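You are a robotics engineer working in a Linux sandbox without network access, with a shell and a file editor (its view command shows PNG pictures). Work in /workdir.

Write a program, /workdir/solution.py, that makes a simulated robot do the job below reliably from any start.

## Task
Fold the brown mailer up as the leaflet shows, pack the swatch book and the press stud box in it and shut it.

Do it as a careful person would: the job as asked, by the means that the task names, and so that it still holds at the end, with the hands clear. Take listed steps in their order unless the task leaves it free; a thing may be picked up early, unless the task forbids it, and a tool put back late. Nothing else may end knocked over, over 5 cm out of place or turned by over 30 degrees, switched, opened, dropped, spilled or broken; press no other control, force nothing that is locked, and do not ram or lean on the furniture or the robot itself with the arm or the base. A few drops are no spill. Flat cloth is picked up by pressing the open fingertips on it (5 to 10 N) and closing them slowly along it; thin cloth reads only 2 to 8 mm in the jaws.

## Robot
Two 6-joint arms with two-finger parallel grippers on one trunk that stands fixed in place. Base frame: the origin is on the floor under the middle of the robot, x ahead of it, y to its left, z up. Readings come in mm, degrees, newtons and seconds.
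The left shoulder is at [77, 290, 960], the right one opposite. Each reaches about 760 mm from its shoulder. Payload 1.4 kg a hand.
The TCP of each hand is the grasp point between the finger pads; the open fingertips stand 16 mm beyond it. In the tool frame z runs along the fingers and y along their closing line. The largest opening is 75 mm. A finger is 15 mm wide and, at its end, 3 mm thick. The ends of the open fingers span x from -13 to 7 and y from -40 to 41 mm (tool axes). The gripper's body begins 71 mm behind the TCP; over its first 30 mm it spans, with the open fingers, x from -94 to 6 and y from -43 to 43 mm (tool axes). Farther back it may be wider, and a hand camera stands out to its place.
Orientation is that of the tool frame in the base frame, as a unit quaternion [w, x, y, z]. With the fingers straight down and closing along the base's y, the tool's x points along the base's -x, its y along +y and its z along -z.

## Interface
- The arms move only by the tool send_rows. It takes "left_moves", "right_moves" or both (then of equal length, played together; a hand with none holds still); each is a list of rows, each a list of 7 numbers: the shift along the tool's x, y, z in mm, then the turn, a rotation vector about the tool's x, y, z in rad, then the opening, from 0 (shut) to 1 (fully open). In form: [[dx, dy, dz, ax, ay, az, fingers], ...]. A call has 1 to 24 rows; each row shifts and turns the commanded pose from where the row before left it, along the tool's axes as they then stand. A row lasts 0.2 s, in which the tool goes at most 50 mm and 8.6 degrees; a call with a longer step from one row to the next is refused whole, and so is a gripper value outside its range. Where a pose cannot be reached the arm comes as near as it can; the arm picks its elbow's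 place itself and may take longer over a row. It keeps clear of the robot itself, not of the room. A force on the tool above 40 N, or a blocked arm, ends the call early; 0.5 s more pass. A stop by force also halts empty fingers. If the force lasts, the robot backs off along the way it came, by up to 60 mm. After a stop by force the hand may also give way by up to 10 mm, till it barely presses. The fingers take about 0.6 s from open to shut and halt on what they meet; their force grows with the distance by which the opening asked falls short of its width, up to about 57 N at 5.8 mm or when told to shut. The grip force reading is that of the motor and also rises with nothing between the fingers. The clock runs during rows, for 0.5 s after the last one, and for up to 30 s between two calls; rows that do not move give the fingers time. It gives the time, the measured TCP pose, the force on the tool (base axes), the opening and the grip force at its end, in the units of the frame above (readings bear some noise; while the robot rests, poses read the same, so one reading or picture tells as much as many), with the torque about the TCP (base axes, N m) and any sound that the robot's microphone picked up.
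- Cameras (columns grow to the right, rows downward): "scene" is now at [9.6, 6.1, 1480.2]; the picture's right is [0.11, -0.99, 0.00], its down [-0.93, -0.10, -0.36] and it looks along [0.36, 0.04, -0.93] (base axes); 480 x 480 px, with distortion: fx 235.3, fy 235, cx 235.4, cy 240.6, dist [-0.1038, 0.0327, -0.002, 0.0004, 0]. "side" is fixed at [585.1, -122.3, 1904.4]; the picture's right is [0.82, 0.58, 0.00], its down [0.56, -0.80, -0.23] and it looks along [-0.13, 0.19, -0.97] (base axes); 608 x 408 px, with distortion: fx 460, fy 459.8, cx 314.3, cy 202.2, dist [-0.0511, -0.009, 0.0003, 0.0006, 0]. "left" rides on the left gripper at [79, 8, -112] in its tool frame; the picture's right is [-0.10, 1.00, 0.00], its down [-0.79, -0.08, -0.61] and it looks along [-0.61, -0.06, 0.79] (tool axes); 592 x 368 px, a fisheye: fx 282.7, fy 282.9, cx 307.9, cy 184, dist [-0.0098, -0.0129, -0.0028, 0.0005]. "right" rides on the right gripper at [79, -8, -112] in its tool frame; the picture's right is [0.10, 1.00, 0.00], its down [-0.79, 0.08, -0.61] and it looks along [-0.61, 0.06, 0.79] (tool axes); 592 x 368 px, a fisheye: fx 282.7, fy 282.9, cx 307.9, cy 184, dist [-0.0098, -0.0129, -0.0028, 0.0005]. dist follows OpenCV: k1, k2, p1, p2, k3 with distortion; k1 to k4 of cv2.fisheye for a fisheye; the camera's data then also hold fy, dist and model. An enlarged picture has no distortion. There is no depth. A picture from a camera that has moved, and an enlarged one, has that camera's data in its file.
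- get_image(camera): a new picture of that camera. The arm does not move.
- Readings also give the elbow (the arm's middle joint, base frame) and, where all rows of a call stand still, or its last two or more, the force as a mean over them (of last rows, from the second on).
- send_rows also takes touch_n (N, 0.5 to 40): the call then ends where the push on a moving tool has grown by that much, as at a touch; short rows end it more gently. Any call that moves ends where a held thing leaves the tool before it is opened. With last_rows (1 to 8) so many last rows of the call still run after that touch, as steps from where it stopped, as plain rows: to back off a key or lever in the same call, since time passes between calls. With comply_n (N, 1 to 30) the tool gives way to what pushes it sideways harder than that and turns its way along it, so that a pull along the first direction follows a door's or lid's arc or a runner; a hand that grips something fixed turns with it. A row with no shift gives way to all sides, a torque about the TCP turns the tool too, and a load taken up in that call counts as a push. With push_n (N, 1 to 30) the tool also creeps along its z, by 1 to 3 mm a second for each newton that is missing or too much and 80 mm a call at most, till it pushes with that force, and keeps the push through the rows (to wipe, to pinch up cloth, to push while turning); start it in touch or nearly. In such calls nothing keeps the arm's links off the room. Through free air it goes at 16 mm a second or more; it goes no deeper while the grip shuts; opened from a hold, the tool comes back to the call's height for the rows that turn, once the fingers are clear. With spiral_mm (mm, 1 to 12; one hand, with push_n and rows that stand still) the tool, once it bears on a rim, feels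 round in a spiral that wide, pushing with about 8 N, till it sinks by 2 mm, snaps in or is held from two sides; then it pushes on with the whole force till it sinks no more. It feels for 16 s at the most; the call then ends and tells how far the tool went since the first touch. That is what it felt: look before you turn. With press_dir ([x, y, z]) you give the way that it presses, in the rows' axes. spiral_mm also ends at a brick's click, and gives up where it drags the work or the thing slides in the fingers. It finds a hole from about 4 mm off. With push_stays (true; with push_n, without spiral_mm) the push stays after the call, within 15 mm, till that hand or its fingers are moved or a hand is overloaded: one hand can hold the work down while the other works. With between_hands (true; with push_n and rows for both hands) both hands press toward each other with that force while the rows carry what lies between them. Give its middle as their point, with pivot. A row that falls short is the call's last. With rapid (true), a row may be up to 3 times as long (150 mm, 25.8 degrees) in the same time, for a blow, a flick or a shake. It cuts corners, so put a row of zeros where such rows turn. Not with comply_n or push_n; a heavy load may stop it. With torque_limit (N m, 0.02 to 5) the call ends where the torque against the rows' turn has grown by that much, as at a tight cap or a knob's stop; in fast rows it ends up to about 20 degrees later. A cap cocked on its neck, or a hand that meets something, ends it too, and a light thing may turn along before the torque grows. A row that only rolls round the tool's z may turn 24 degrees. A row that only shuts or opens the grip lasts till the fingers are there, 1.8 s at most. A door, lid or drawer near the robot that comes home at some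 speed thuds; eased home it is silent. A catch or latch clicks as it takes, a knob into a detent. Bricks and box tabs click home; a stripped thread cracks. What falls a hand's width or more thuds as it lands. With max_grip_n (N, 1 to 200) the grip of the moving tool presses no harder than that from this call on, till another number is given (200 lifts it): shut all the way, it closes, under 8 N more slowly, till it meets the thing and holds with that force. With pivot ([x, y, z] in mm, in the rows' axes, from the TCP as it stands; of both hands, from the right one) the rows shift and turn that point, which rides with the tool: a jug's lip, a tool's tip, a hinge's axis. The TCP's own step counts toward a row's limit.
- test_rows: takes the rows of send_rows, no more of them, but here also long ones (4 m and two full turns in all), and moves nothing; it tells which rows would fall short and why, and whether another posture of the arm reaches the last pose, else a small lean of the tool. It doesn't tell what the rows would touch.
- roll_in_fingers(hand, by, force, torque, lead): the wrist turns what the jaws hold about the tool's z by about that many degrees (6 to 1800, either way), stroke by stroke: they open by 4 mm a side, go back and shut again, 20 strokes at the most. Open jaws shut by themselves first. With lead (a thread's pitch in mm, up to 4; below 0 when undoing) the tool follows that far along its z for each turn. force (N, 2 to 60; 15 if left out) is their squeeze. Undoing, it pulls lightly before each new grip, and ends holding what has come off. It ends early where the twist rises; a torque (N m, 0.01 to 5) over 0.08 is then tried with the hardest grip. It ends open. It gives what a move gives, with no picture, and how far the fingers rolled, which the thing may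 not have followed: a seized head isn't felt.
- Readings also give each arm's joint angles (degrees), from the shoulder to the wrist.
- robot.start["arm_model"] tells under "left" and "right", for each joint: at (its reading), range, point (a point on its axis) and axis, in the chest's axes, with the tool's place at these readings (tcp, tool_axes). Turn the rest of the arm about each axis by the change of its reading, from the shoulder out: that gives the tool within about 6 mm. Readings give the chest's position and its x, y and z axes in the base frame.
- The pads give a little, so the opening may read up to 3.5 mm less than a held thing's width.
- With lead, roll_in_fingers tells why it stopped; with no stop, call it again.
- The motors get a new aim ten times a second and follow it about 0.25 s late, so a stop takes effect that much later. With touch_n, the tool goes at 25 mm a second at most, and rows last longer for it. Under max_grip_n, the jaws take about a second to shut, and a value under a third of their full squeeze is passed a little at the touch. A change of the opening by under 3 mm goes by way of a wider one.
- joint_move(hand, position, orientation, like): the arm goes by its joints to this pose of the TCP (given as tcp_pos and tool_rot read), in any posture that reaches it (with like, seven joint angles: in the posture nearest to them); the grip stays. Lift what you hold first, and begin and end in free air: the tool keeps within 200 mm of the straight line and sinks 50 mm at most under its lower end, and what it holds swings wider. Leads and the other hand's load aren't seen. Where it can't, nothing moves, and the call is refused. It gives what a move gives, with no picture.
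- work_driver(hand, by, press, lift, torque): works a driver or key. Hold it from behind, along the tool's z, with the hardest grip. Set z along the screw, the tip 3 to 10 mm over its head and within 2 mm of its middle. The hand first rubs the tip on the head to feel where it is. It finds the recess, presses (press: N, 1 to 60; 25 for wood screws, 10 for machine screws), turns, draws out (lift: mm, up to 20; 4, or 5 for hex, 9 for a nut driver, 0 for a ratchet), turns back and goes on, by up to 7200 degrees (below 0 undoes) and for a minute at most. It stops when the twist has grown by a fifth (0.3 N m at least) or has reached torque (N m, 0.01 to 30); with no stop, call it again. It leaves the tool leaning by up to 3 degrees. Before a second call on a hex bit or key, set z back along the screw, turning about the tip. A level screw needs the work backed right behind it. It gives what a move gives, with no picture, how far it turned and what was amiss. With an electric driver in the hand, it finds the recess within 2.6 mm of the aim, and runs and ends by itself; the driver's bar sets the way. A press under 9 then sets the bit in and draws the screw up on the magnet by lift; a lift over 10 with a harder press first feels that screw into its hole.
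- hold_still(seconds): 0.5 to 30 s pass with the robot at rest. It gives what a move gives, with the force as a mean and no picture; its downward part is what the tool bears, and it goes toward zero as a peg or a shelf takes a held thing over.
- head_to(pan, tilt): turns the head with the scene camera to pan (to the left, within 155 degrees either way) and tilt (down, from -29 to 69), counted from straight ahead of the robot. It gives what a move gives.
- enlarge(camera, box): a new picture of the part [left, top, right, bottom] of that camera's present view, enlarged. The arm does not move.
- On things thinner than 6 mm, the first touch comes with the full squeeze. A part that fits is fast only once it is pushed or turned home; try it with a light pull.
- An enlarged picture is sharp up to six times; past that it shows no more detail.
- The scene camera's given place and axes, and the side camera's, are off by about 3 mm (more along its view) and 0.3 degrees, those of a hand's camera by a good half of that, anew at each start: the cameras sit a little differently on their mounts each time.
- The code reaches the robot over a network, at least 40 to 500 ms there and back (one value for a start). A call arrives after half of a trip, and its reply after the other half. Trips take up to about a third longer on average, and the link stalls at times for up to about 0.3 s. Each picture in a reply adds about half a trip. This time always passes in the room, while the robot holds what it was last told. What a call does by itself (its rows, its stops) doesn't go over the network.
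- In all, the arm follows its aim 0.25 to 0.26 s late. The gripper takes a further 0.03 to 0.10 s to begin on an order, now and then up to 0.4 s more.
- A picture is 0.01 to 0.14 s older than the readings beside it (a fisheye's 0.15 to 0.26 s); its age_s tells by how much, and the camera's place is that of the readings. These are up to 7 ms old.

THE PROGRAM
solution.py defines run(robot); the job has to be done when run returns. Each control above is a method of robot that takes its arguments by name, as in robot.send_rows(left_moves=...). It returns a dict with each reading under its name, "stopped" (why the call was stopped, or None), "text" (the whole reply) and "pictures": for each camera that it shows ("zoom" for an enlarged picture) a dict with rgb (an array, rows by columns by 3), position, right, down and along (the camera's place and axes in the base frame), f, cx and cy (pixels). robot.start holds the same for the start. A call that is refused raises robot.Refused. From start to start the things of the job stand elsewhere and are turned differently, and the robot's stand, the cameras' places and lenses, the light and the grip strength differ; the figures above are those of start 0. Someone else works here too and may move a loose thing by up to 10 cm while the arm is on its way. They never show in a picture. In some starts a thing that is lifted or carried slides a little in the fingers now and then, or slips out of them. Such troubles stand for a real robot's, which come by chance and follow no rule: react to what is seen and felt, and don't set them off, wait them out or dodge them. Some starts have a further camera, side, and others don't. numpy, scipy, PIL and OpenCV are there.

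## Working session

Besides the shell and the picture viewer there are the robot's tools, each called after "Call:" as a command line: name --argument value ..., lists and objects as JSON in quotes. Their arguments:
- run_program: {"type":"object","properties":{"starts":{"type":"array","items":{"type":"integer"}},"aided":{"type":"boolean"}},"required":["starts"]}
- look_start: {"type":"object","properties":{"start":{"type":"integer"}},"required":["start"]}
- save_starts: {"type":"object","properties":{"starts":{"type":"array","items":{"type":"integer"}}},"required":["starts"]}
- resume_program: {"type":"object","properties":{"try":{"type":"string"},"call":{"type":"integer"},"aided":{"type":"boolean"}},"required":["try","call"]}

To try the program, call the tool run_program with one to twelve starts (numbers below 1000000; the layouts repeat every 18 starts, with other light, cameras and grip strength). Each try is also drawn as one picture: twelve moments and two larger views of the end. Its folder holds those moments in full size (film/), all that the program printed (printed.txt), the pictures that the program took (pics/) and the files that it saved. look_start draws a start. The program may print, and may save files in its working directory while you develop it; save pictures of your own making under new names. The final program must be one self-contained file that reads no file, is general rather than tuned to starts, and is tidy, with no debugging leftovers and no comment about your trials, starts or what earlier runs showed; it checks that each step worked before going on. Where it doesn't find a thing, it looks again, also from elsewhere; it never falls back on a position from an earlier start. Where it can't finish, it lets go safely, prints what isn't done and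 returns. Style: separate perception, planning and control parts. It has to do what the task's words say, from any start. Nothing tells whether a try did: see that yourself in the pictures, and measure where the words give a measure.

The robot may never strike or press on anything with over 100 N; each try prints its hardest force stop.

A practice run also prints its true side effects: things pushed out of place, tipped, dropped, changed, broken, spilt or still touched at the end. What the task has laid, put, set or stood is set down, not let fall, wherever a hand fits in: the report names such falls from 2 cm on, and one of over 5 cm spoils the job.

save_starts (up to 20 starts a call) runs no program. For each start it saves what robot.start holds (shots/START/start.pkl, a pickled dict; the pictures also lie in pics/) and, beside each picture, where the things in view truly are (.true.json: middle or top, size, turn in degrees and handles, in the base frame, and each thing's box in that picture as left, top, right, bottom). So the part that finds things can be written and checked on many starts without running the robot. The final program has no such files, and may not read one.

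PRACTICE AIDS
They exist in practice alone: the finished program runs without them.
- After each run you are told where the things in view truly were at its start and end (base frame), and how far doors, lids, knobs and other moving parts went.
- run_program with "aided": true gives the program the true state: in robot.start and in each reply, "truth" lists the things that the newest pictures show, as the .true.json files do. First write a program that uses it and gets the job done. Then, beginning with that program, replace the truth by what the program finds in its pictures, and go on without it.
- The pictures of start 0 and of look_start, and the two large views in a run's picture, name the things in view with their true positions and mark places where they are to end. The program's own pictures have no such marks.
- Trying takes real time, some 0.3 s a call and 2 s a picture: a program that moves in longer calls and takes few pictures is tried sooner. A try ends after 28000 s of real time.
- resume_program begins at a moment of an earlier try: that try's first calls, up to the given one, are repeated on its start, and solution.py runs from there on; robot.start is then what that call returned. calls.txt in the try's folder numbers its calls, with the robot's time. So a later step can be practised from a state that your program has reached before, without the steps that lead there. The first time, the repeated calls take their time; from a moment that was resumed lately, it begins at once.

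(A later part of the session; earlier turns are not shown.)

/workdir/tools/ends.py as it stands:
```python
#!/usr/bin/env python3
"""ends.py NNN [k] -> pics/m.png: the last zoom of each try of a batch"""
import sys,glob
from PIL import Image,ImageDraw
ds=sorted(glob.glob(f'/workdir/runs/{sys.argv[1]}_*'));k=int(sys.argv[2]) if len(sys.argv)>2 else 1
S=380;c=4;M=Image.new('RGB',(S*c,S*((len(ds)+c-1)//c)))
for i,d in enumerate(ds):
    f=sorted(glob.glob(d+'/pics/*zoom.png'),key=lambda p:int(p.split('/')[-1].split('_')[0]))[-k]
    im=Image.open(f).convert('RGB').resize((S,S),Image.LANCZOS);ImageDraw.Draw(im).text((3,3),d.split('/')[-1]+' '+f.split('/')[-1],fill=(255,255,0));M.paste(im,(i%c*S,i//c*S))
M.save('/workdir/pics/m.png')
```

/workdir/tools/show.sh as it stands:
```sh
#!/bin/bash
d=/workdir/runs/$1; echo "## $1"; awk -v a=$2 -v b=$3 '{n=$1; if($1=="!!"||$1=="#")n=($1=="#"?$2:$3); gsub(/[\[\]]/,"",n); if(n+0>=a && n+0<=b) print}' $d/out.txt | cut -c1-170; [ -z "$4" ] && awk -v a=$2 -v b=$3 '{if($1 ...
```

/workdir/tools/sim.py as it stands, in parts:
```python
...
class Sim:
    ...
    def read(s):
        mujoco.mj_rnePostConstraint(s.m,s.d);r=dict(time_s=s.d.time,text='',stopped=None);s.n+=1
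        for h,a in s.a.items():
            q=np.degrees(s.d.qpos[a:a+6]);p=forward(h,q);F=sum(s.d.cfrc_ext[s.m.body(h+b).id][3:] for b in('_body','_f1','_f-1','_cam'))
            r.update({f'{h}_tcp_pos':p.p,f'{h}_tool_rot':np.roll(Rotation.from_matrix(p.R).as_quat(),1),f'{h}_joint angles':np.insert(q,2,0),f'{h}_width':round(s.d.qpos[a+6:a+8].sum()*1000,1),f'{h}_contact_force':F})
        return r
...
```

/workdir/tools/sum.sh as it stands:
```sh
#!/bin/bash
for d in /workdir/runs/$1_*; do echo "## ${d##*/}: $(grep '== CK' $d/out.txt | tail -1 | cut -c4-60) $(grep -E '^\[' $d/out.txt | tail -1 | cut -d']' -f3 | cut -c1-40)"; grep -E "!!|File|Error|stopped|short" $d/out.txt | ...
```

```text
truly, at the start (base frame, mm): brown mailer middle [479.0, -136.0, 741.0], turned -58.0 degrees; swatch book middle [429.0, 239.0, 748.0], turned 146.0 degrees; brown mailer inside top [482.0, -134.0, 743.0], turned -58.0 degrees; press stud box middle [459.0, -430.0, 749.0], turned -15.0 degrees; brown mailer left inner wall middle [371.0, 34.0, 741.0], turned to 0.0 degrees (shut 90.0, open 0.0); brown mailer left wall top middle [389.0, 6.0, 741.0], turned to 0.0 degrees (shut 90.0, open 0.0); brown mailer left outer wall middle [407.0, -23.0, 741.0], turned to -0.0 degrees (shut 90.0, open 0.0); brown mailer left front ear middle [337.0, -77.0, 741.0], turned to -0.0 degrees (shut 90.0, open 0.0); brown mailer left back ear middle [486.0, 17.0, 741.0], turned to 0.0 degrees (shut 90.0, open 0.0); brown mailer left lid wing middle [569.0, 56.0, 741.0], turned to 0.0 degrees (shut 90.0, open 0.0); brown mailer front wall middle [403.0, -184.0, 741.0], turned to 0.0 degrees (shut 90.0, open 0.0); brown mailer back wall middle [555.0, -88.0, 741.0], turned to -0.0 degrees (shut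 90.0, open 0.0); brown mailer lid middle [629.0, -41.0, 741.0], turned to -0.0 degrees (shut 90.0, open 0.0); brown mailer right front ear middle [472.0, -290.0, 741.0], turned to -0.0 degrees (shut 90.0, open 0.0); mailer leaflet middle [661.0, 326.0, 873.0], turned -85.0 degrees; brown mailer tuck flap middle [700.0, 4.0, 741.0], turned to -0.0 degrees (shut 90.0, open 0.0)
truly, at the end (base frame, mm): brown mailer middle [412.0, -65.0, 741.0], turned -88.0 degrees; swatch book middle [414.0, -69.0, 751.0], turned 92.0 degrees; brown mailer inside top [416.0, -65.0, 743.0], turned -88.0 degrees; press stud box middle [414.0, -65.0, 769.0], turned -88.0 degrees; brown mailer right front ear middle [380.0, -166.0, 773.0], turned to 89.5 degrees (shut 90.0, open 0.0); brown mailer right wall top middle [415.0, -165.0, 802.0], turned to 92.4 degrees (shut 90.0, open 0.0); brown mailer right outer wall middle [415.0, -169.0, 772.0], turned to 89.6 degrees (shut 90.0, open 0.0); brown mailer right inner wall middle [415.0, -161.0, 772.0], turned to 86.9 degrees (shut 90.0, open 0.0); brown mailer right lid wing middle [415.0, -155.0, 778.0], turned to 95.7 degrees (shut 90.0, open 0.0); brown mailer right back ear middle [447.0, -164.0, 770.0], turned to 89.5 degrees (shut 90.0, open 0.0); brown mailer front wall middle [350.0, -67.0, 772.0], turned to 84.8 degrees (shut 90.0, open 0.0); brown mailer tuck flap middle [355.0, -67.0, 771.0], turned to 88.3 degrees (shut 90.0, open 0.0)
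truly, parts that move: brown mailer left inner wall turns from 90 (shut) to 0 (open) degrees: 0 at the start, 0 to 110.6 on the way, 86.3 at the end; brown mailer left wall top turns from 90 (shut) to 0 (open) degrees: 0 at the start, -0.8 to 94.7 on the way, 92.5 at the end; brown mailer left outer wall turns from 90 (shut) to 0 (open) degrees: -0 at the start, -0 to 90.4 on the way, 89.5 at the end; brown mailer left front ear turns from 90 (shut) to 0 (open) degrees: -0 at the start, -12.4 to 143.3 on the way, 89.5 at the end; brown mailer left back ear turns from 90 (shut) to 0 (open) degrees: 0 at the start, -4.6 to 140.2 on the way, 89.5 at the end; brown mailer left lid wing turns from 90 (shut) to 0 (open) degrees: 0 at the start, -4.7 to 160.8 on the way, 95.9 at the end; brown mailer front wall turns from 90 (shut) to 0 (open) degrees: 0 at the start, 0 to 140.8 on the way, 84.8 at the end; brown mailer back wall turns from 90 (shut) to 0 (open) degrees: -0 at the start, -0 to 91.3 on the way, 91.1 at the end

start 117: the program ran to its end; ended at 1066 s after 428 calls; force stops 0; side effects: none; picture: runs/065_start117/film.png
truly, at the start (base frame, mm): brown mailer middle [299.0, 81.0, 741.0], turned -103.0 degrees; swatch book middle [353.0, 396.0, 748.0], turned -120.0 degrees; brown mailer inside top [303.0, 80.0, 743.0], turned -103.0 degrees; press stud box middle [409.0, -325.0, 749.0], turned 104.0 degrees; brown mailer left outer wall middle [328.0, 212.0, 741.0], turned to -0.0 degrees (shut 90.0, open 0.0); brown mailer right back ear middle [358.0, -61.0, 741.0], turned to 0.0 degrees (shut 90.0, open 0.0); brown mailer right outer wall middle [270.0, -50.0, 741.0], turned to -0.0 degrees (shut 90.0, open 0.0); brown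 mailer right wall top middle [263.0, -83.0, 741.0], turned to 0.0 degrees (shut 90.0, open 0.0); brown mailer left wall top middle [336.0, 245.0, 741.0], turned to 0.0 degrees (shut 90.0, open 0.0); brown mailer left back ear middle [413.0, 185.0, 741.0], turned to 0.0 degrees (shut 90.0, open 0.0); brown mailer right inner wall middle [255.0, -115.0, 741.0], turned to 0.0 degrees (shut 90.0, open 0.0); brown mailer left inner wall middle [343.0, 277.0, 741.0], turned to 0.0 degrees (shut 90.0, open 0.0); brown mailer left front ear middle [240.0, 223.0, 741.0], turned to -0.0 degrees (shut 90.0, open 0.0); brown mailer right lid wing middle [448.0, -70.0, 741.0], turned to 0.0 degrees (shut 90.0, open 0.0); brown mailer back wall middle [387.0, 62.0, 741.0], turned to -0.0 degrees (shut 90.0, open 0.0); brown mailer right front ear middle [186.0, -23.0, 741.0], turned to -0.0 degrees (shut 90.0, open 0.0)
truly, at the end (base frame, mm): brown mailer middle [406.0, -5.0, 741.0], turned -83.0 degrees; swatch book middle [410.0, -8.0, 751.0], turned 98.0 degrees; brown mailer inside top [410.0, -4.0, 743.0], turned -83.0 degrees; press stud box middle [408.0, -4.0, 769.0], turned -83.0 degrees; mailer leaflet middle [599.0, 417.0, 873.0], turned -92.0 degrees; brown mailer right front ear middle [384.0, -109.0, 773.0], turned to 89.5 degrees (shut 90.0, open 0.0); brown mailer left wall top middle [393.0, 94.0, 802.0], turned to 92.4 degrees (shut 90.0, open 0.0); brown mailer left front ear middle [358.0, 90.0, 773.0], turned to 89.5 degrees (shut 90.0, open 0.0); brown mailer right wall top middle [419.0, -104.0, 802.0], turned to 91.8 degrees (shut 90.0, open 0.0); brown mailer left outer wall middle [393.0, 98.0, 772.0], turned to 89.6 degrees (shut 90.0, open 0.0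); brown mailer right outer wall middle [419.0, -108.0, 772.0], turned to 89.6 degrees (shut 90.0, open 0.0); brown mailer left inner wall middle [394.0, 91.0, 772.0], turned to 86.9 degrees (shut 90.0, open 0.0); brown mailer left lid wing middle [395.0, 83.0, 778.0], turned to 97.9 degrees (shut 90.0, open 0.0)
truly, parts that move: brown mailer left outer wall turns from 90 (shut) to 0 (open) degrees: -0 at the start, -0 to 90.4 on the way, 89.6 at the end; brown mailer right back ear turns from 90 (shut) to 0 (open) degrees: 0 at the start, -0.4 to 157.1 on the way, 89.5 at the end; brown mailer right outer wall turns from 90 (shut) to 0 (open) degrees: -0 at the start, -1.7 to 90.4 on the way, 89.6 at the end; brown mailer right wall top turns from 90 (shut) to 0 (open) degrees: 0 at the start, 0 to 94.2 on the way, 91.8 at the end; brown mailer left wall top turns from 90 (shut) to 0 (open) degrees: 0 at the start, -0.8 to 93.9 on the way, 92.4 at the end; brown mailer left back ear turns from 90 (shut) to 0 (open) degrees: 0 at the start, -4.3 to 142.6 on the way, 89.5 at the end; brown mailer right inner wall turns from 90 (shut) to 0 (open) degrees: 0 at the start, 0 to 111.3 on the way, 87.5 at the end; brown mailer left inner wall turns from 90 (shut) to 0 (open) degrees: 0 at the start, 0 to 111.3 on the way, 86.9 at the end

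start 124: the program ran to its end; ended at 1047 s after 443 calls; force stops 0; side effects: none; picture: runs/065_start124/film.png
truly, at the start (base frame, mm): brown mailer middle [442.0, -33.0, 741.0], turned -18.0 degrees; swatch book middle [366.0, 463.0, 748.0], turned -75.0 degrees; brown mailer inside top [444.0, -29.0, 743.0], turned -18.0 degrees; press stud box middle [308.0, -236.0, 749.0], turned 83.0 degrees; brown mailer left lid wing middle [388.0, 172.0, 741.0], turned to 0.0 degrees (shut 90.0, open 0.0); brown mailer left front ear middle [295.0, -78.0, 741.0], turned to -0.0 degrees (shut 90.0, open 0.0); brown mailer left back ear middle [349.0, 89.0, 741.0], turned to 0.0 degrees (shut 90.0, open 0.0); brown mailer front wall middle [415.0, -118.0, 741.0], turned to 0.0 degrees (shut 90.0, open 0.0); brown mailer left outer wall middle [315.0, 8.0, 741.0], turned to -0.0 degrees (shut 90.0, open 0.0); brown mailer left wall top middle [282.0, 18.0, 741.0], turned to 0.0 degrees (shut 90.0, open 0.0); brown mailer lid middle [497.0, 136.0, 741.0], turned to -0.0 degrees (shut 90.0, open 0.0); brown mailer left inner wall middle [251.0, 28.0, 741.0], turned to 0.0 degrees (shut 90.0, open 0.0); brown mailer tuck flap middle [522.0, 216.0, 741.0], turned to -0.0 degrees (shut 90.0, open 0.0); brown mailer back wall middle [470.0, 52.0, 741.0], turned to -0.0 degrees (shut 90.0, open 0.0); brown mailer right front ear middle [535.0, -156.0, 741.0], turned to -0.0 degrees (shut 90.0, open 0.0); brown mailer right outer wall middle [570.0, -74.0, 741.0], turned to -0.0 degrees (shut 90.0, open 0.0)
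truly, at the end (base frame, mm): brown mailer middle [392.0, -8.0, 741.0], turned -88.0 degrees; swatch book middle [397.0, -11.0, 751.0], turned 91.0 degrees; brown mailer inside top [396.0, -8.0, 743.0], turned -88.0 degrees; press stud box middle [395.0, -8.0, 769.0], turned -89.0 degrees; brown mailer right front ear middle [360.0, -109.0, 772.0], turned to 89.5 degrees (shut 90.0, open 0.0); brown mailer right wall top middle [394.0, -109.0, 803.0], turned to 90.4 degrees (shut 90.0, open 0.0); brown mailer left wall top middle [389.0, 92.0, 802.0], turned to 91.6 degrees (shut 90.0, open 0.0); brown mailer right outer wall middle [394.0, -112.0, 772.0], turned to 89.5 degrees (shut 90.0, open 0.0); brown mailer left front ear middle [355.0, 91.0, 772.0], turned to 89.5 degrees (shut 90.0, open 0.0); brown mailer right inner wall middle [394.0, -105.0, 772.0], turned to 88.9 degrees (shut 90.0, open 0.0); brown mailer right lid wing middle [394.0, -98.0, 778.0], turned to 97.2 degrees (shut 90.0, open 0.0); brown mailer left outer wall middle [389.0, 95.0, 772.0], turned to 89.5 degrees (shut 90.0, open 0.0); brown mailer left inner wall middle [389.0, 88.0, 772.0], turned to 87.7 degrees (shut 90.0, open 0.0)
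truly, parts that move: brown mailer left lid wing turns from 90 (shut) to 0 (open) degrees: 0 at the start, -5 to 164.4 on the way, 98 at the end; brown mailer left front ear turns from 90 (shut) to 0 (open) degrees: -0 at the start, -12.6 to 145.2 on the way, 89.5 at the end; brown mailer left back ear turns from 90 (shut) to 0 (open) degrees: 0 at the start, -4.7 to 140.1 on the way, 89.5 at the end; brown mailer front wall turns from 90 (shut) to 0 (open) degrees: 0 at the start, 0 to 140.9 on the way, 87.2 at the end; brown mailer left outer wall turns from 90 (shut) to 0 (open) degrees: -0 at the start, -0 to 90.4 on the way, 89.5 at the end; brown mailer left wall top turns from 90 (shut) to 0 (open) degrees: 0 at the start, -0.7 to 92.9 on the way, 91.6 at the end; brown mailer lid turns from 90 (shut) to 0 (open) degrees: -0 at the start, -5.3 to 91.1 on the way, 91 at the end; brown mailer left inner wall turns from 90 (shut) to 0 (open) degrees: 0 at the start, 0 to 112.5 on the way, 87.7 at the end
```

```bash
cd /workdir; tools/sum.sh 065; grep holds runs/065_start101/out.txt; for s in 93 102; do grep "== CK" runs/065_start$s/out.txt | awk '{printf "%s:%s ", $3,$NF}'; echo; done; tools/ends.py 065
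```

```text
## 065_start101: CK 10 shut the lid call 432 t 1044.5  0.97 lid=92
!! FAIL 294 the fingers did not get round the swatch book
## 065_start102: CK 10 shut the lid call 539 t 1287.4  0.97 lid=91
!! FAIL 349 the left hand is empty
!! FAIL 394 the right hand is empty
!! FAIL 420 the right hand is empty
## 065_start103: CK 10 shut the lid call 413 t 931.7  0.92 lid=91
## 065_start107: CK 10 shut the lid call 432 t 957.0  0.86 lid=91
## 065_start113: CK 10 shut the lid call 458 t 1149.1  0.97 lid=93
!! FAIL 345 the left hand is empty
## 065_start115: CK 10 shut the lid call 449 t 1059.8  0.91 lid=91
## 065_start117: CK 10 shut the lid call 428 t 1065.1  0.97 lid=91
## 065_start124: CK 10 shut the lid call 443 t 1046.8  0.88 lid=90
!! FAIL 327 the right hand is empty
## 065_start91: CK 10 shut the lid call 419 t 921.2  0.90 lid=92
## 065_start93: CK 9 fold the lid's wings a call 404 t 994.2  0.98 lid=92 tuck=85
!! FAIL 53 the left hand is empty
!! FAIL 436 the lid panel stands at 65 degrees
!! FAIL 447 the lid hangs half open
!! FAIL 458 the lid hangs half open
!! FAIL 469 the lid hangs half open
!! GAVE UP shut the lid the lid hangs half open
## 065_start94: CK 10 shut the lid call 436 t 989.0  0.92 lid=93
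## 065_start96: CK 10 shut the lid call 427 t 952.1  0.85 lid=88
[288] holds False (array([ 49., 477.,   8.]), 60.0, 0)
[307] holds False (array([ 28., 533.,   8.]), 61.0, 0)
[328] holds True (array([-5., -4., 11.]), -90.0, 0)
[331] holds False (array([ 133., -321.,    9.]), 0.0, 0)
[351] holds True (array([-1.,  3., 29.]), 90.0, 0)
0:88.2 1:206.1 2:322.5 3:432.8 4:551.5 5:636.9 6:756.9 7:800.8 8:843.9 9:994.2 
0:93.2 1:206.9 2:325.5 3:437.9 4:559.0 5:668.6 6:821.2 7:925.4 8:1049.3 9:1202.6 10:1287.4 
```

View /workdir/pics/m.png

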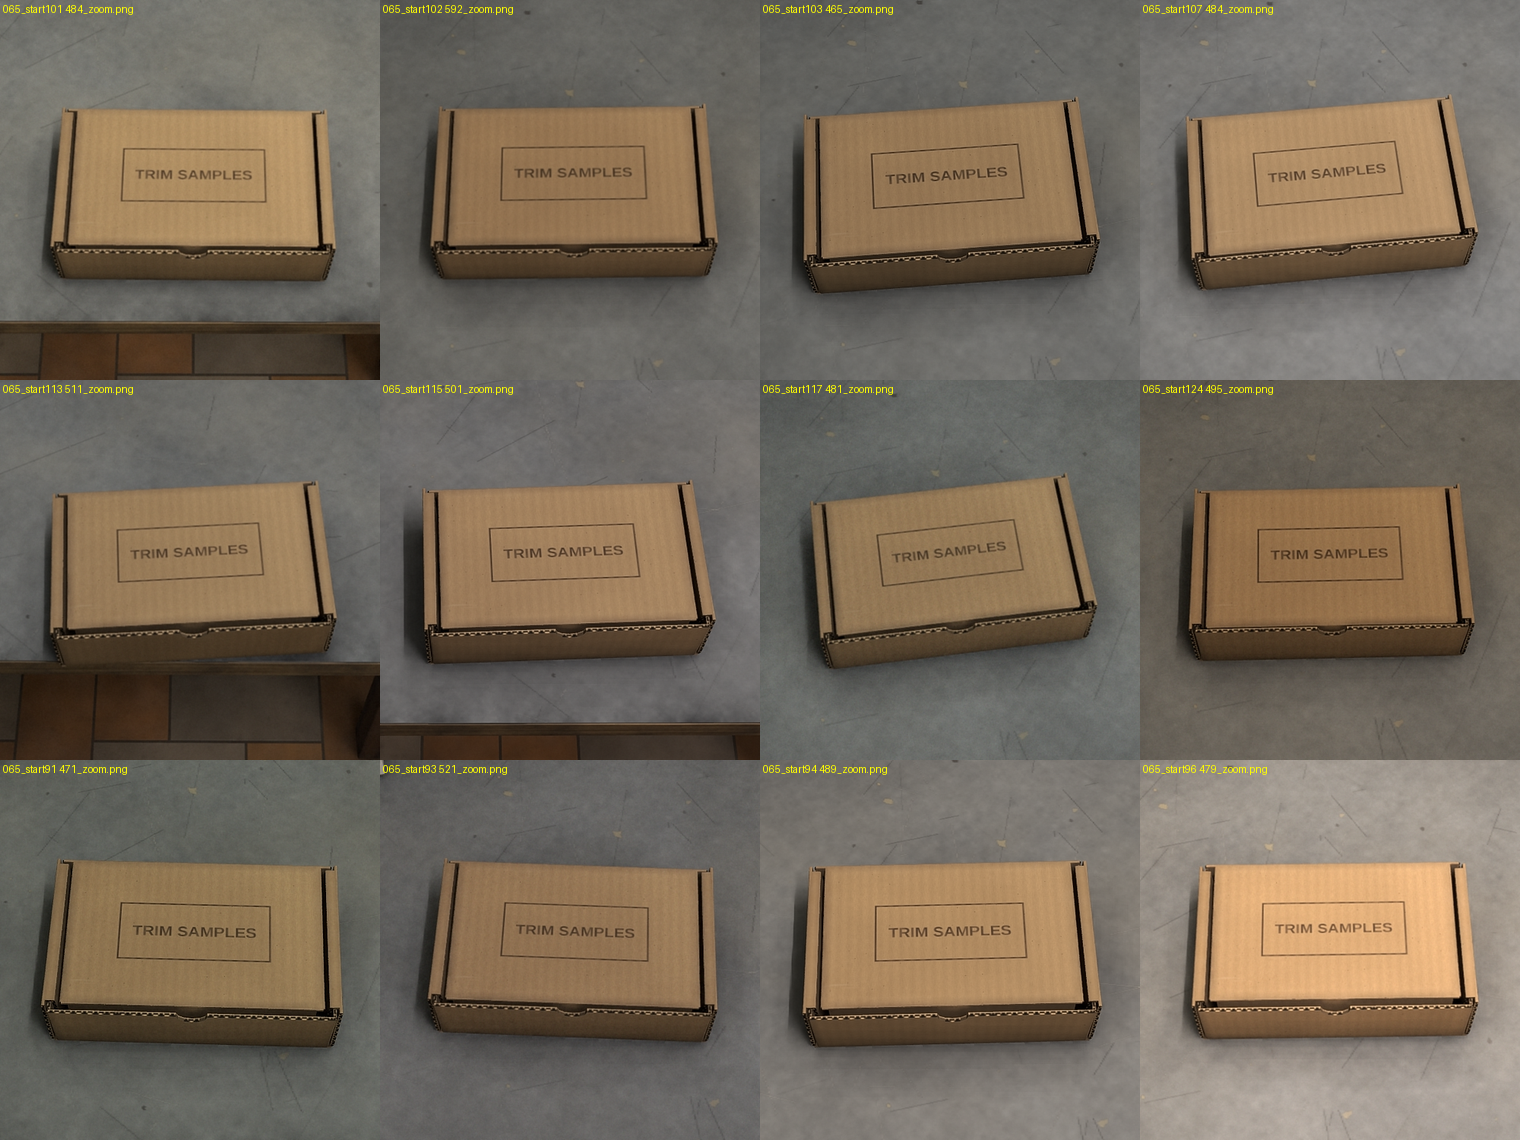

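```bash
cd /workdir && tail -22 runs/065_start93/out.txt | cut -c1-140; echo; tools/show.sh 065_start102 338 352 | cut -c1-150; echo;  tools/show.sh 065_start102 386 396 | cut -c1-150; echo; tools/show.sh 065_start102 412 422 | cut -c1-150; echo; tools/show.sh 065_start113 338 346 | cut -c1-150; echo; tools/show.sh 065_start124 320 328 | cut -c1-150; echo; tools/show.sh 065_start93 46 54 | cut -c1-150
```

```text
[336] loc press [ 528. -361.   90.] [ 6.  1. -0.]
[338] hand press [ 529. -361.   90.] [7. 1. 0.]
[354] holds True (array([-4., -1., 29.]), -92.0, 0)
== CK 8 pack the press stud bo call 354 t 843.9
[355] 401,-4,-2 [ 6.  3. -0.] 0.94
[359] 401,-4,-2 [ 6.  3. -0.] 0.92 lid=-7(1) Lw=-4
[372] 400,-4,-2 [6. 2. 0.] 0.86 lid=-9(-0) Lw=96
[378] 400,-4,-2 [6. 2. 0.] 0.91 lid=-9 Rw=-6(-1)
[391] 399,-4,-2 [ 6.  2. -0.] 0.94 lid=-9(-0) Rw=98
[404] 400,-4,-2 [6. 2. 0.] 0.93 lid=-9(1) tuck=51(47)
== CK 9 fold the lid's wings a call 404 t 994.2
[405] 400,-4,-2 [6. 2. 0.] 0.92 lid=-9(1) tuck=50(47)
[409] 399,-4,-2 [6. 2. 0.] 0.91 lid=-9(1) tuck=51
[436] 397,-4,-2 [ 6.  3. -0.] 0.84 lid=65
!! FAIL 436 the lid panel stands at 65 degrees
[447] 397,-4,-2 [ 6.  3. -0.] 0.93 lid=93 tuck=84
!! FAIL 447 the lid hangs half open
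[458] 397,-4,-2 [ 6.  3. -0.] 0.97 lid=93 tuck=84
!! FAIL 458 the lid hangs half open
[469] 397,-4,-2 [ 6.  3. -0.] 0.98 lid=92 tuck=85
!! FAIL 469 the lid hangs half open
!! GAVE UP shut the lid the lid hangs half open

## 065_start102
[339] hand swatc [272. 359.  89.] [ 1.  3. -1.]
  # 344 stopped in row 6 (left hand): the held thing left the tool; the commanded pose is now the measured one
!! FAIL 349 the left hand is empty
342 l  0 jaws tip [ 1. -3. 17.] err [ 1. -3.  1.] F [0.5 0.5 2.4] w 48.6 30.4
342 l  1 feel tip [ 1. -3. 17.] err [ 1. -3.  1.] F [0.5 0.5 2.4] w 48.6 30.4
343 l  2 lift tip [  0.  -1. -30.] err [ 0. -1. -1.] F [-0.4  0.1 -1.5] w 48.6 30.7
343 l  3 feel tip [  0.  -1. -30.] err [ 0. -1. -1.] F [-0.4  0.1 -1.5] w 48.6 30.7
349 l lay_in 0 swing tip [-20. 236.  98.] err [-0.  1. -2.] F [ 1.3 -0.6  0.4] w 0.0 38.9

## 065_start102
[386] 410,3,0 [-1.  0.  0.] 0.96
[387] holds False (array([-131., -355.,    9.]), -90.0, 0)
[389] loc press [ 278. -353.   89.] [-2. -1. -1.]
[391] hand press [ 281. -353.   89.] [ 1. -1. -1.]
!! FAIL 394 the right hand is empty
394 r  0 jaws tip [ 1. -0. 16.] err [ 1. -0.  0.] F [-0.3 -0.2  2.4] w 0.0 16.3

## 065_start102
  # 417 heard: thud stopped in row 20 (right hand): the held thing left the tool; the commanded pose is now the measured one
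!! FAIL 420 the right hand is empty
414 r  0 jaws tip [-0. -0. 15.] err [-0. -0. -1.] F [0.3 0.2 1.8] w 51.8 29.3
414 r  1 feel tip [-0. -0. 15.] err [-0. -0. -1.] F [0.3 0.2 1.8] w 51.8 29.3
415 r  2 lift tip [ -1.  -1. -30.] err [-1. -1. -1.] F [ 0.  -1.  -1.8] w 51.8 29.5
415 r  3 feel tip [ -1.  -1. -30.] err [-1. -1. -1.] F [ 0.  -1.  -1.8] w 51.8 29.5
420 r lay_in 0 swing tip [ -19. -236.  100.] err [ 1. -1. -0.] F [-0.1  0.7 -0.3] w 0.0 24.1

## 065_start113
[338] holds False (array([ 27., 423.,   9.]), -179.0, 0)
[340] loc press [430. 420.   0.] [-2. -6. -1.]
[342] hand press [ 430.  421. -180.] [-2. -5. -1.]
!! FAIL 345 the left hand is empty
345 l  0 jaws tip [ 1. -2. 18.] err [ 1. -2.  2.] F [-0.3  0.1  0.1] w 0.0 39.5

## 065_start124
  # 323 stopped in row 3 (right hand): the held thing left the tool; the commanded pose is now the measured one
!! FAIL 327 the right hand is empty
321 r  0 jaws tip [ 0. -1. 17.] err [ 0. -1.  1.] F [ 0.5 -0.4  3.5] w 51.6 27.8
321 r  1 feel tip [ 0. -1. 17.] err [ 0. -1.  1.] F [ 0.5 -0.4  3.5] w 51.6 27.8
322 r  2 lift tip [ -1.   1. -28.] err [-1.  1.  1.] F [-0.   0.8  0. ] w 52.4 0.0
322 r  3 feel tip [ -1.   1. -28.] err [-1.  1.  1.] F [-0.   0.8  0. ] w 52.4 0.0
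327 r lay_in 0 swing tip [ -21. -235.   98.] err [-1. -0. -2.] F [1.1 0.5 0.6] w 0.0 0.0

## 065_start93
[46] loc swatc [301. 310.  21.] [5. 4. 0.]
[48] loc press [ 461. -357.  144.] [5. 2. 0.]
[50] hand swatc [302. 310.  21.] [6. 4. 0.]
!! FAIL 53 the left hand is empty
53 l  0 jaws tip [ 1. -1. 16.] err [ 1. -1.  0.] F [0.2 0.  0.4] w 0.0 37.5
```

```bash
cd /workdir && cat prog/c_track.py
```

```text
def first_hit(eye, points, solids):
    """How far along the sight line to each point the first solid lies: 1 at the point, infinite for none."""
    if not solids:
        return np.full(len(points), np.inf)
    planes = np.array(solids, np.float32).transpose(1, 0, 2)
    slope = planes[..., :3] @ (points - eye).T.astype(np.float32) + 1e-9
    crossing = -(planes[..., :3] @ eye.astype(np.float32) + planes[..., 3])[..., None] / slope
    enter, leave = np.where(slope < 0, crossing, 0).max(0), np.where(slope > 0, crossing, np.inf).min(0)
    return np.where((enter < leave) & (enter > 0), enter, np.inf).min(0)


def crowding(pixels, across):
    """How many edge points share each one's stretch of the picture."""
    apart = pixels[None] - pixels[:, None]
    over = (apart * across[:, None]).sum(-1) ** 2
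    return (np.exp(-over / 8 - ((apart ** 2).sum(-1) - over) / 9) * (across @ across.T) ** 2).sum(1)


class MailerFit:
    """Fits the partly folded mailer to the edges in one view; `occluders` are solids that may hide it.

    Three cues are used: steps in brightness, brown card against the grey table, and the flutes that show in cut edges."""

    def __init__(self, view, table_corner, occluders=()):
        self.view, self.table_corner, self.occluders = view, table_corner, list(occluders)
        smooth = cv2.GaussianBlur(view.rgb, (0, 0), 0.8)
        brightness, warm = np.float32(np.log(smooth.mean(-1) + 15)), warmth(smooth)
        grey, brown = np.percentile(warm[smooth.mean(-1) > 45], (6, 90))
        card = np.clip(((warm - grey) / max(brown - grey, 0.3) - 0.2) / 0.5, 0, 1)
        rough = np.sqrt(np.maximum(cv2.cornerMinEigenVal(brightness, 5), 0))
        flutes = np.clip((rough - 2 * np.median(rough)) / 0.08, 0, 1)
        self.features = np.dstack([brightness, card, flutes]).astype(np.float32)

    def edges(self, mailer, names=PANELS, width=3.0):
        """The edge points in sight, their pixels, the ways across them, and what should be seen at them."""
        view, eye, solids = self.view, self.view.pose.p, mailer.solids()
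        columns = []
        for name in names:
            p, t, creases = PANEL_EDGES[name]
            pose = mailer.panel(name)
            facing = (np.cross(t, EZ) * unit(pose.inv()(eye) - p)).sum(1)
            fluted = np.clip((facing - 0.55) / 0.25, 0, 1) * (creases == "") * (np.abs(t[:, 1]) > 0.8) * (width < 5)
            sharp = np.array([not c or mailer[c] > 25 for c in creases])
            columns.append([part[sharp] for part in (np.full(len(p), name), p, pose(p), t @ pose.R.T, fluted)])
        columns = [np.concatenate(parts) for parts in zip(*columns)]
        keep = (first_hit(eye, columns[2], solids + self.occluders) > 1) & view.shows(view.project(columns[2]), 6)
        owners, unfolded, points, tangents, fluted = (column[keep] for column in columns)
        aside = np.cross(unit(points - eye), tangents)
        pixels, across = image_normals(view, points, unit(aside), tangents)
        step = unit(aside) * (width * np.linalg.norm(points - eye, axis=1) / view.data["f"])[:, None]

        def card_at(targets):
            """1 where card lies in the line of sight, 0 for the table, not a number for the room beyond it."""
            depth, rays = first_hit(eye, targets, solids), targets - eye
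            hit = np.abs(mailer.pose.inv()(eye + np.minimum(depth, 9)[:, None] * rays))
            on_card = np.isfinite(depth) & ~np.all((hit > (*SLOT[0], 0)) & (hit < (*SLOT[2], CARD)), axis=1)
            ground = eye[:2] + rays[:, :2] * (TABLE_Z - eye[2]) / rays[:, 2:]
            return np.where(on_card, 1, np.where(np.all(ground > self.table_corner + 5, axis=1), 0, np.nan))

        return SimpleNamespace(owners=owners, flat=unfolded, points=points, pixels=pixels, across=across, width=width,
                               card=np.stack([card_at(points - step), card_at(points + step)], -1), fluted=fluted,
                               weight=np.minimum(np.linalg.norm(aside, axis=1), 1 / crowding(pixels, across)))

    def support(self, edges, pixels):
        """How well the picture bears out each edge point if it lay at `pixels`: about 1, or below 0 if not."""
        if not len(edges.points):
            return np.zeros(pixels.shape[:-1])
        grid = pixels.reshape(-1, len(edges.points), 2)
        left, before, after, right = (sample(self.features, grid + k * edges.width * edges.across)
                                      for k in (-1, -1 / 3, 1 / 3, 1))
        wrong = np.nansum([np.abs(left[..., 1] - edges.card[:, 0]), np.abs(right[..., 1] - edges.card[:, 1])], 0)
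        outline = np.nan_to_num(np.diff(edges.card)[:, 0])
        step = after - before
        contrast = np.where(outline, 1.5 * outline * step[..., 1], 0.9 * np.tanh(np.abs(step[..., 0]) / 0.2))
        plain = np.clip(contrast - 0.2 - 0.6 * wrong, -0.8, 1.3)
        flutes = 1.1 * (before[..., 2] + after[..., 2]) - 0.8
        return (plain + edges.fluted * (flutes - 0.6 * plain)).reshape(pixels.shape[:-1])

    def slide(self, mailer, reach, turn, names=PANELS):
        """The best place on a grid of shifts and turns along the table."""
        scale = self.view.data["f"] / np.linalg.norm(mailer.pose.p - self.view.pose.p)
        edges = self.edges(mailer, names, max(3.0, 0.4 * reach * scale))
        local = mailer.pose.inv()(edges.points)
        shifts = np.linspace(-reach, reach, 13)
        poses = [mailer.pose.nudged(vec(x, y, 0, 0, 0, a)) for x in shifts for y in shifts
                 for a in np.linspace(-turn, turn, 9)]
        scores = self.support(edges, self.view.project(np.array([pose(local) for pose in poses]))) @ edges.weight
        return mailer.changed(pose=poses[scores.argmax()])

    def scan(self, mailer, name, low, high):
        """The best angle of one crease: its own panels' edges name two, and all the edges decide between them."""
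        angles = np.arange(low, high + 0.1, 0.75 if len(family(name)) > 3 else 1.25)
        states, change = [mailer.changed({name: angle}) for angle in angles], 0.03 * np.abs(angles - mailer[name])
        own_edges = (self.edges(state, family(name)) for state in states)
        scores = np.array([self.support(edges, edges.pixels) @ edges.weight for edges in own_edges]) - change
        best = scores.argmax()
        rival = np.where(np.abs(angles - angles[best]) > 40, scores, -np.inf).argmax() if high - low > 85 else best
        return states[max({best, rival}, key=lambda i: self.evidence(states[i]) - change[i])]

    def refine(self, mailer, spread, creases):
        """Settles the pose (within `spread`) and the angles of `creases` on the nearest edges."""
        def varied(x):
            return mailer.changed({name: mailer[name] + a for name, a in zip(creases, x[6:])}, mailer.pose.nudged(x))

        def pixels_at(x):
            state, points = varied(x), np.zeros_like(edges.flat)
            for name in set(edges.owners):
                points[edges.owners == name] = state.panel(name)(edges.flat[edges.owners == name])
            return self.view.project(points)

        x = np.zeros(6 + len(creases))
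        prior = np.diag(1 / np.square(np.r_[spread, np.full(len(creases), 2.0)]))
        for reach in (4, 2.5, 1.5):
            edges = self.edges(varied(x))
            if len(edges.points) < 20:
                break
            steps = np.arange(-reach, reach + 0.1, 0.25)
            scores = self.support(edges, edges.pixels + steps[:, None, None] * edges.across)
            best = (scores - 0.02 * steps[:, None] ** 2).argmax(0)
            found = (scores.max(0) > 0.25) & (best > 0) & (best < len(steps) - 1)
            jacobian = np.stack([((pixels_at(x + 0.01 * e) - edges.pixels) * edges.across).sum(1) / 0.01
                                 for e in np.eye(len(x))], 1)
            x = x + robust_step(jacobian[found], steps[best][found], prior, x, reach)[0]
        return varied(x)

    def best_support(self, mailer):
        edges = self.edges(mailer)
        return self.support(edges, edges.pixels + vec(-1, 0, 1)[:, None, None] * edges.across).max(0), edges.weight

    def agreement(self, mailer):
        """The share of the edge points in sight that the picture bears out."""
        scores, _ = self.best_support(mailer)
        return (scores > 0.1).sum() / max(len(scores), 1)

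    def evidence(self, mailer):
        return np.dot(*self.best_support(mailer))

    def follow(self, mailer, ranges):
        """Finds the mailer near its last state; `ranges` bounds the creases that may have changed much."""
        changing = {member for name in ranges for member in family(name)}
        steady = [name for name in PANELS if name not in changing]
        mailer = self.slide(self.slide(mailer, 24, 8, steady), 6, 2, steady)
        for again in (False, True):
            for name, (low, high) in ranges.items():
                mailer = self.scan(mailer, name, low, high)
            if not again:
                mailer = self.slide(self.slide(mailer, 12, 3), 4, 1)
        return self.refine(mailer, (3, 3, 0.01, 0.001, 0.001, 1), list(PANELS)[1:])
```

```bash
cd /workdir && cat > tools/seat.py <<'E'
import glob,re,sys
for d in sum([sorted(glob.glob(f'/workdir/runs/{a}*')) for a in sys.argv[1:]],[]):
    out=[];L=open(d+'/det.txt').read().split('\n');last=''
    for i,l in enumerate(L):
        if ' seat_wall 3 ' in l or ' pinch_wall 1 ' in l:
            v=[float(x) for x in re.findall(r'-?\d+\.\d*',l)];h=l.split()[1]
            out.append(('| '+h+' ' if h!=last else '')+(f"x{v[0]:.0f} z{v[2]:.0f} w{v[9]:.1f} g{v[10]:.0f};" if 'seat' in l else f"P{v[9]:.1f}"));last=h
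    if out: print(d[-3:],*out[:12])
E
python3 tools/seat.py 065; tools/show.sh 065_start102 228 262 | cut -c1-130 | head -50
```

```text
101 | l P8.7 x31 z30 w9.0 g15; | r P8.7 x27 z22 w9.2 g8;
102 | l P10.1 x30 z27 w9.8 g10; x30 z26 w9.1 g15; x30 z25 w9.4 g6; | r P8.8 x29 z27 w9.8 g23; x32 z29 w9.1 g14; x30 z26 w9.4 g7;
103 | l P8.6 x29 z24 w9.4 g5; | r P9.0 x29 z24 w10.5 g4;
107 | l P8.9 x27 z24 w9.2 g5; | r P8.9 x33 z34 w8.9 g18; x30 z26 w9.2 g8;
113 | l P8.6 x28 z25 w9.4 g4; | r P8.6 x28 z26 w9.4 g5;
115 | l P8.7 x34 z37 w9.2 g15; x32 z28 w9.4 g6; | r P8.5 x30 z27 w9.3 g8;
117 | l P8.6 x30 z25 w9.4 g7; | r P8.6 x33 z28 w9.4 g9;
124 | l P8.8 x28 z24 w9.6 g7; | r P8.4 x30 z24 w9.6 g4;
t91 | l P8.8 x28 z25 w9.4 g5; | r P8.6 x31 z25 w9.4 g8;
t93 | l P8.7 x32 z26 w9.5 g6; | r P8.7 x29 z24 w9.4 g5;
t94 | l P8.6 x26 z25 w9.2 g9; | r P8.6 x27 z22 w8.9 g58;
t96 | l P8.6 x27 z25 w9.4 g7; | r P8.6 x28 z23 w9.4 g5;
## 065_start102
  # 241 stopped in row 3 (left hand): the held thing left the tool; the commanded pose is now the measured one
  # 242 stopped in row 2 (left hand): the held thing left the tool; the commanded pose is now the measured one
  # 243 stopped in row 2 (left hand): the held thing left the tool; the commanded pose is now the measured one
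  # 247 stopped (left hand): the held thing left the tool; the commanded pose is now the measured one
  # 249 stopped (left hand): the held thing left the tool; the commanded pose is now the measured one
  # 260 heard: click, click
228 l stand_wall_up 2 line tip [ 27. 258.  14.] err [-1.  0. -3.] F [ 0.2 -0.5 -0.2] w 56.3 0.0
230 l stand_wall_up 3 line tip [27. 83. 57.] err [-0.  1. -3.] F [ 0.4 -0.5 -2.3] w 48.3 0.7
231 l roll_inner_wall 0 line tip [29. 95. 27.] err [1. 1. 1.] F [ 2.6 -2.  -5.7] w 22.8 14.8
232 l pinch_wall 0 line tip [27. 96. 26.] err [ 2.  1. -1.] F [ 1.8 -2.8 -1.5] w 22.8 15.4
233 l pinch_wall 1 line tip [28. 99. 32.] err [ 3. -1.  2.] F [-1.4  0.4  1.5] w 10.1 10.3
234 l seat_wall 0 line tip [26. 99. 30.] err [ 1. -1.  1.] F [ 0.5 -0.1  0.1] w 16.1 0.0
235 l seat_wall 1 line tip [26. 99. 22.] err [ 1. -1.  0.] F [ 0.1 -0.9 -1.4] w 16.1 0.1
236 l seat_wall 2 line tip [ 27. 100.  23.] err [2. 0. 1.] F [ 1.7 -1.3 -3.4] w 9.8 9.2
237 l seat_wall 3 line tip [30. 97. 27.] err [ 5. -3.  9.] F [  2.9  -1.8 -16. ] w 9.8 9.5
238 l seat_wall 4 line tip [26. 99. 23.] err [ 1. -1.  0.] F [-0.3  0.6  1.6] w 9.1 6.0
239 l seat_wall 0 line tip [26. 99. 29.] err [ 1. -1.  0.] F [ 0.1 -0.5  0.6] w 16.1 0.0
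240 l seat_wall 1 line tip [ 26. 100.  22.] err [ 1. -0.  0.] F [ 0.9 -0.3 -2.3] w 16.1 0.0
254 l seat_wall 2 line tip [27. 99. 23.] err [ 2. -1.  1.] F [ 0.9  0.1 -0.3] w 9.1 14.3
255 l seat_wall 3 line tip [30. 97. 26.] err [ 5. -3.  8.] F [  2.2  -0.6 -15.5] w 9.1 14.6
256 l seat_wall 4 line tip [27. 99. 24.] err [ 2. -1.  1.] F [-0.2  1.1  1.8] w 9.1 14.9
257 l seat_wall 0 line tip [27. 99. 33.] err [ 2. -1.  4.] F [0.6 0.4 0.6] w 16.1 0.0
258 l seat_wall 1 line tip [ 26. 100.  23.] err [1. 0. 1.] F [ 1.   0.1 -1.5] w 16.1 0.1
259 l seat_wall 2 line tip [ 27. 100.  22.] err [ 2. -0.  0.] F [ 0.1 -0.2 -0.8] w 9.4 6.0
260 l seat_wall 3 line tip [30. 96. 25.] err [ 5. -4.  7.] F [  0.1  -0.6 -15.6] w 9.4 6.3
261 l seat_wall 4 line tip [26. 99. 22.] err [ 1. -1. -1.] F [-1.   1.6  2.4] w 9.4 6.0
262 l leave_wall 0 lift tip [ 25. 100.  25.] err [ 0.  0. -1.] F [0.4 0.9 1.7] w 9.4 6.8
```

```bash
cd /workdir && cat tools/reg.py tools/plib.py tools/ed.py; sed -n 1,200p prog/f_plan.py
```

```text
exec(open('/workdir/tools/plib.py').read())
from multiprocessing import Pool
NAME={'front':'front wall','back':'back wall','tuck':'tuck flap'}
for s in SIDE: NAME|={s+' outer':s+' outer wall',s+' top':s+' wall top',s+' inner':s+' inner wall',s+' wing':s+' lid wing'}
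def one(d):
    run=d.split('/')[-1];L=load_log(run);out=[];AG=[];E=[]
    for l in pickle.load(open(d+'/looks.pkl','rb')):
        if not l[4]: continue
        m,fit,rng=look_at(run,l[0]);T={t['name'][13:]:t.get('now') for t in L[l[0]][2].get('truth',[])};k=list(rng)[0];h=k.split()[0]
        cases=l[7] if len(l)>7 else [{h+' top':a,h+' inner':a+3} for a in(0,55,86)] if rng[k]==(-5,95) else [{}]
        m=max((fit.follow(m.changed(c),rng) for c in cases),key=fit.evidence);AG.append((round(fit.agreement(m),2),l[0]))
        out+=[f'{l[0]} {e}={m[e]:.0f}({T[NAME.get(e,e)]:.0f})' for e in rng if e!='lid' and abs(m[e]-(T.get(NAME.get(e,e)) or m[e]))>(7 if e not in END else 4)]
        if 'front' in rng and T.get('front wall'): E.append(m['front']-T['front wall'])
    print(run[-6:],len(AG),min(AG),'F',np.percentile(E,[0,50,100]),*out,flush=True)
with Pool(2) as p: p.map(one,sum([sorted(glob.glob(f'/workdir/runs/{a}*')) for a in sys.argv[1:]],[]),1)
import sys,glob,pickle,json,time
def program(): return '\n\n\n'.join(open(f).read().strip('\n') for f in sorted(glob.glob('/workdir/prog/[a-z]_*.py')))+'\n'
exec(compile(program(),'prog','exec'))
np.set_printoptions(precision=1, suppress=True, linewidth=200, legacy='1.25')
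import io
class _U(pickle.Unpickler):
    def persistent_load(s,i): return None if i=='robot' else np.zeros(i,'f') if isinstance(i,tuple) else globals()[i]
def load_ck(run,i): return _U(io.BytesIO(pickle.load(open(glob.glob(f'/workdir/runs/{run}')[0]+f'/ck_{i}.pkl','rb'))[2])).load()
import functools
@functools.cache
def corner_of(run): return load_ck(run,sorted(glob.glob(glob.glob(f'/workdir/runs/{run}')[0]+'/ck_*'))[0].split('_')[-1][:-4]).room.corner
@functools.lru_cache(2)
def load_log(run): return {n:(name,k,r) for n,name,k,r in pickle.load(open(glob.glob(f'/workdir/runs/{run}')[0]+'/log.pkl','rb'))}
def pic_at(run,n):
    L=load_log(run);d=glob.glob(f'/workdir/runs/{run}')[0];ns=[m for m in L if L[m][2].get('pictures')]
    fs=sorted(f for f in glob.glob(d+'/pics/*.png') if not f.split('/')[-1].startswith('000'))[-len(ns):]
    p=dict(list(L[n][2]['pictures'].values())[0]);p['rgb']=cv2.imread(fs[ns.index(n)])[...,::-1].copy();return p
def readings_at(run,n):
    L=load_log(run);return next(L[m][2] for m in range(n,0,-1) if m in L and 'left_tcp_pos' in L[m][2])
def look_at(run,n):
    "state before the look whose first picture is call n -> (mailer, fit, truth angles)"
    d=glob.glob(f'/workdir/runs/{run}')[0];_,p,h,ang,rng,sp,arms=next(l[:7] for l in pickle.load(open(d+'/looks.pkl','rb')) if l[0]==n)
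    hands=[b for hand,P,R,w in arms for b in hand_solids(hand,Pose(P,R),w)]
    return Mailer(on_table(*p[:2],h)).changed(ang),MailerFit(View(pic_at(run,n),Pose(*sp)),corner_of(run),hands),rng
def rep(f,a,b):
    f='/workdir/prog/'+f if '/' not in f else f
    s=open(f).read();assert s.count(a)==1,(f,s.count(a),a[:60]);open(f,'w').write(s.replace(a,b))
def repdef(f,start,end,b):
    f='/workdir/prog/'+f;s=open(f).read();assert s.count(start)==1,(s.count(start),start);i=s.index(start);j=s.index(end,i+1) if end else len(s);open(f,'w').write(s[:i]+b+s[j:])
# =============================================================================
# Planning
# =============================================================================

NO_FORCE = np.zeros(3)


class Aim:
    """What a hand is to do at one moment: its true pose, the force it exerts, its opening in mm."""

    def __init__(self, pose, force=NO_FORCE, opening=None):
        self.pose, self.force, self.opening = pose, np.asarray(force, float), opening

    def toward(self, other, share):
        turn = from_rotvec(to_rotvec(other.pose.R @ self.pose.R.T) * share)
        tip = self.pose(TIP) + (other.pose(TIP) - self.pose(TIP)) * share
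        return Aim(tool_at(tip, turn @ self.pose.R), self.force + (other.force - self.force) * share, other.opening)

    def placed(self, frame, side):
        """An aim that was planned for the left hand in `frame`, for the hand on `side` and in the base frame."""
        mirror = np.diag([1.0, side, 1.0])
        pose = Pose(mirror @ self.pose.p, mirror @ self.pose.R @ mirror)
        return Aim(frame @ pose, frame.R @ mirror @ self.force, self.opening)


def aim(point, R, force=NO_FORCE, opening=None, at=TIP):
    return Aim(tool_at(point, R, vec(*at)), force, opening)


def backed_off(pose, distance):
    return pose @ Pose((0, 0, -distance))


# ---- laying the work out ----------------------------------------------------

BLANK_MIDDLE = vec(35, 0, 0)
WORK_EXTREMES = vec((290, 88, 0), (210, 145, 0), (221, 163, 190), (160, 229, 118), (140, 300, 54), (172, 358, 158),
                    (166, 401, 206), (-166, 322, 141), (-206, 52, 115), (-211, -179, 125), (-203, -256, 145))
LOW_HAND_ZONES = [flat([(x0, y0), (x1, y0), (x1, y1), (x0, y1)]) for x0, x1, y0, y1 in (
    (-65, 65, -365, 365), (-112, 112, -280, 280), (-150, 295, -160, 160), (112, 230, -250, 0), (230, 295, -285, 0))]


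def shortfall(value, wanted):
    return np.maximum(wanted - value, 0)


def working_pose(room):
    """Where both arms reach the mailer well, and it and they stay on the table and clear of the room."""
    def cost(pose):
        terms = np.r_[(pose.p[0] - 395) / 25, pose.p[1] / 50, pose.heading / 4,
                      shortfall(room.gap(pose(WORK_EXTREMES)), 25) / 8,
                      shortfall(pose.p[:2] - room.corner, vec(66, 285)) / 8]
        return terms @ terms

    return min((on_table(x, y, heading) for x in range(370, 435, 4) for y in range(-90, 61, 6)
                for heading in range(-3, 9)), key=cost)


def slide_path(room, start, goal):
    """Poses that take the flat blank from `start` to `goal`, bent round the leaflet where need be."""
    turn = wrap(goal.heading - start.heading)

    def path(detour):
        return [tool_at(start(BLANK_MIDDLE) * (1 - u) + goal(BLANK_MIDDLE) * u + detour * min(1, 5 * u, 5 - 5 * u),
                        rz(start.heading + ramp(u, {0.15: 0, 1: turn})), BLANK_MIDDLE) for u in np.linspace(0, 1, 21)]

    def cost(detour):
        gaps = np.array([room.gap(pose(rim)).min() for pose in path(detour)])
        return np.linalg.norm(detour) + 3 * np.square(shortfall(gaps, min(22, gaps[0], gaps[-1]))).max()

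    rim = edge_samples(OUTLINE, 12)[0]
    return path(min((vec(x, y, 0) for x in range(-60, 61, 15) for y in range(-105, 31, 15)), key=cost))


def drag_points(start, end):
    """For each hand, the point of the blank to drag it by from `start` to `end`."""
    across = rz(-start.heading - wrap(end.heading - start.heading) / 2) @ EY
    return {hand: vec(15, 0, CARD) + 110 * side * across for hand, side in SIDE.items()}


def needed_areas(room, start, goal):
    """What the blank will sweep on its way to `goal`, and where the hands will work low round it."""
    return [pose(flat(OUTLINE)) for pose in slide_path(room, start, goal)] + [goal(zone) for zone in LOW_HAND_ZONES]


class FreeTable:
    """How far the table's points are from the given polygons."""

    def __init__(self, room, polygons):
        self.corner = room.corner
        free = np.ones(np.int32(TABLE_SIZE + 200), np.uint8)
        for polygon in polygons:
            cv2.fillPoly(free, [self.cells(polygon)[:, ::-1].copy()], 0)
        self.distance = cv2.distanceTransform(free, cv2.DIST_L2, 5)

    def cells(self, points):
        return np.int32(np.clip(points[..., :2] - self.corner + 100, 0, TABLE_SIZE + 199))

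    def gap(self, points):
        cells = self.cells(points)
        return self.distance[cells[..., 0], cells[..., 1]].min(-1)

    def places(self, item, hand, near):
        """Free poses for an item within a hand's reach, the roomiest and nearest first."""
        spots = np.array([(*self.corner + (x, y), TABLE_Z) for x in range(34, 420, 8) for y in range(34, 1050, 8)])
        spots = spots[np.linalg.norm((spots - arm_base(hand))[:, :2], axis=1) < 500]
        headings = np.arange(0, 180, 15)
        feet = np.array([spots[:, None] + item.foot @ rz(heading).T for heading in headings])
        gaps, edges = self.gap(feet), (feet[..., :2] - self.corner).min((2, 3))
        costs = np.linalg.norm(spots - near, axis=1) + shortfall(gaps, 30) ** 2 + shortfall(edges, 20) ** 2
        usable = np.argwhere((gaps > 14) & (edges > 6))
        for turn, spot in usable[costs[tuple(usable.T)].argsort()[:600]]:
            for half_turn in (0, 180):
                yield Pose(spots[spot], rz(headings[turn] + half_turn))


def comfort(errors, room, pose, others=()):
    """Above zero where an arm can come down to this tool pose within its limits and clear of the room."""
    return min(min(4 * errors.joints(backed_off(pose, back))[1] + back / 2 - 8,
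                   room.arm_gap(errors.hand, backed_off(pose, back), others) - 8) for back in (0, 50, 100))


ANY_LEAN = (0, 10, -10, 20, -20, 30, -30, 38, 45)


def best_grip(errors, room, pose, leans=(0,), others=()):
    """The first comfortable tool pose across the width of an item at `pose`, in the item's frame, and its comfort."""
    best = (None, -np.inf)
    for lean in leans:
        for yaw in (0, 180):
            grip = tool_at((0, 0, 1.5 + 7.5 * abs(sin(lean))), tool_axes(yaw, lean, yaw))
            best = max(best, (grip, comfort(errors, room, pose @ grip, others)), key=lambda pair: pair[1])
        if best[1] > 8:
            break
    return best


def parking_pose(room, places, giver, grip, taker, leans=(0,)):
    """The first of `places` at which one arm can set an item down with `grip` and another take it, or None."""
    return next((place for place in places
                 if comfort(giver, room, place @ grip) > 0 and best_grip(taker, room, place, leans)[1] > 8), None)


def calibration_poses(errors, room, frame):
    """Tool poses from which a hand's camera sees the working place in many different ways."""
    side = SIDE[errors.hand]
    target = frame((40, 20 * side, 0))
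    azimuth = atan2(*(target - arm_base(errors.hand))[1::-1])
    for roll, lean, toward, distance in ((-90, 25, 0, 290), (-55, 30, -90, 270), (-20, 0, 0, 250), (0, 30, 0, 330),
                                         (30, 30, 90, 280), (60, 15, 180, 250), (95, 25, 30, 300), (90, 15, -90, 240)):
        R = tool_axes(azimuth + roll * side, lean, azimuth + toward * side)
        pose = tool_at(target, R, errors.camera((0, 0, distance)))
        pose = pose.shifted(EZ * max(0, TABLE_Z + 75 - pose.p[2]))
        for outward in sorted(range(-80, 81, 20), key=abs):
            moved = pose.shifted(rz(azimuth) @ EX * outward)
            if errors.joints(moved)[1] > 4 and room.arm_gap(errors.hand, moved) > 30:
                yield moved
                break
```

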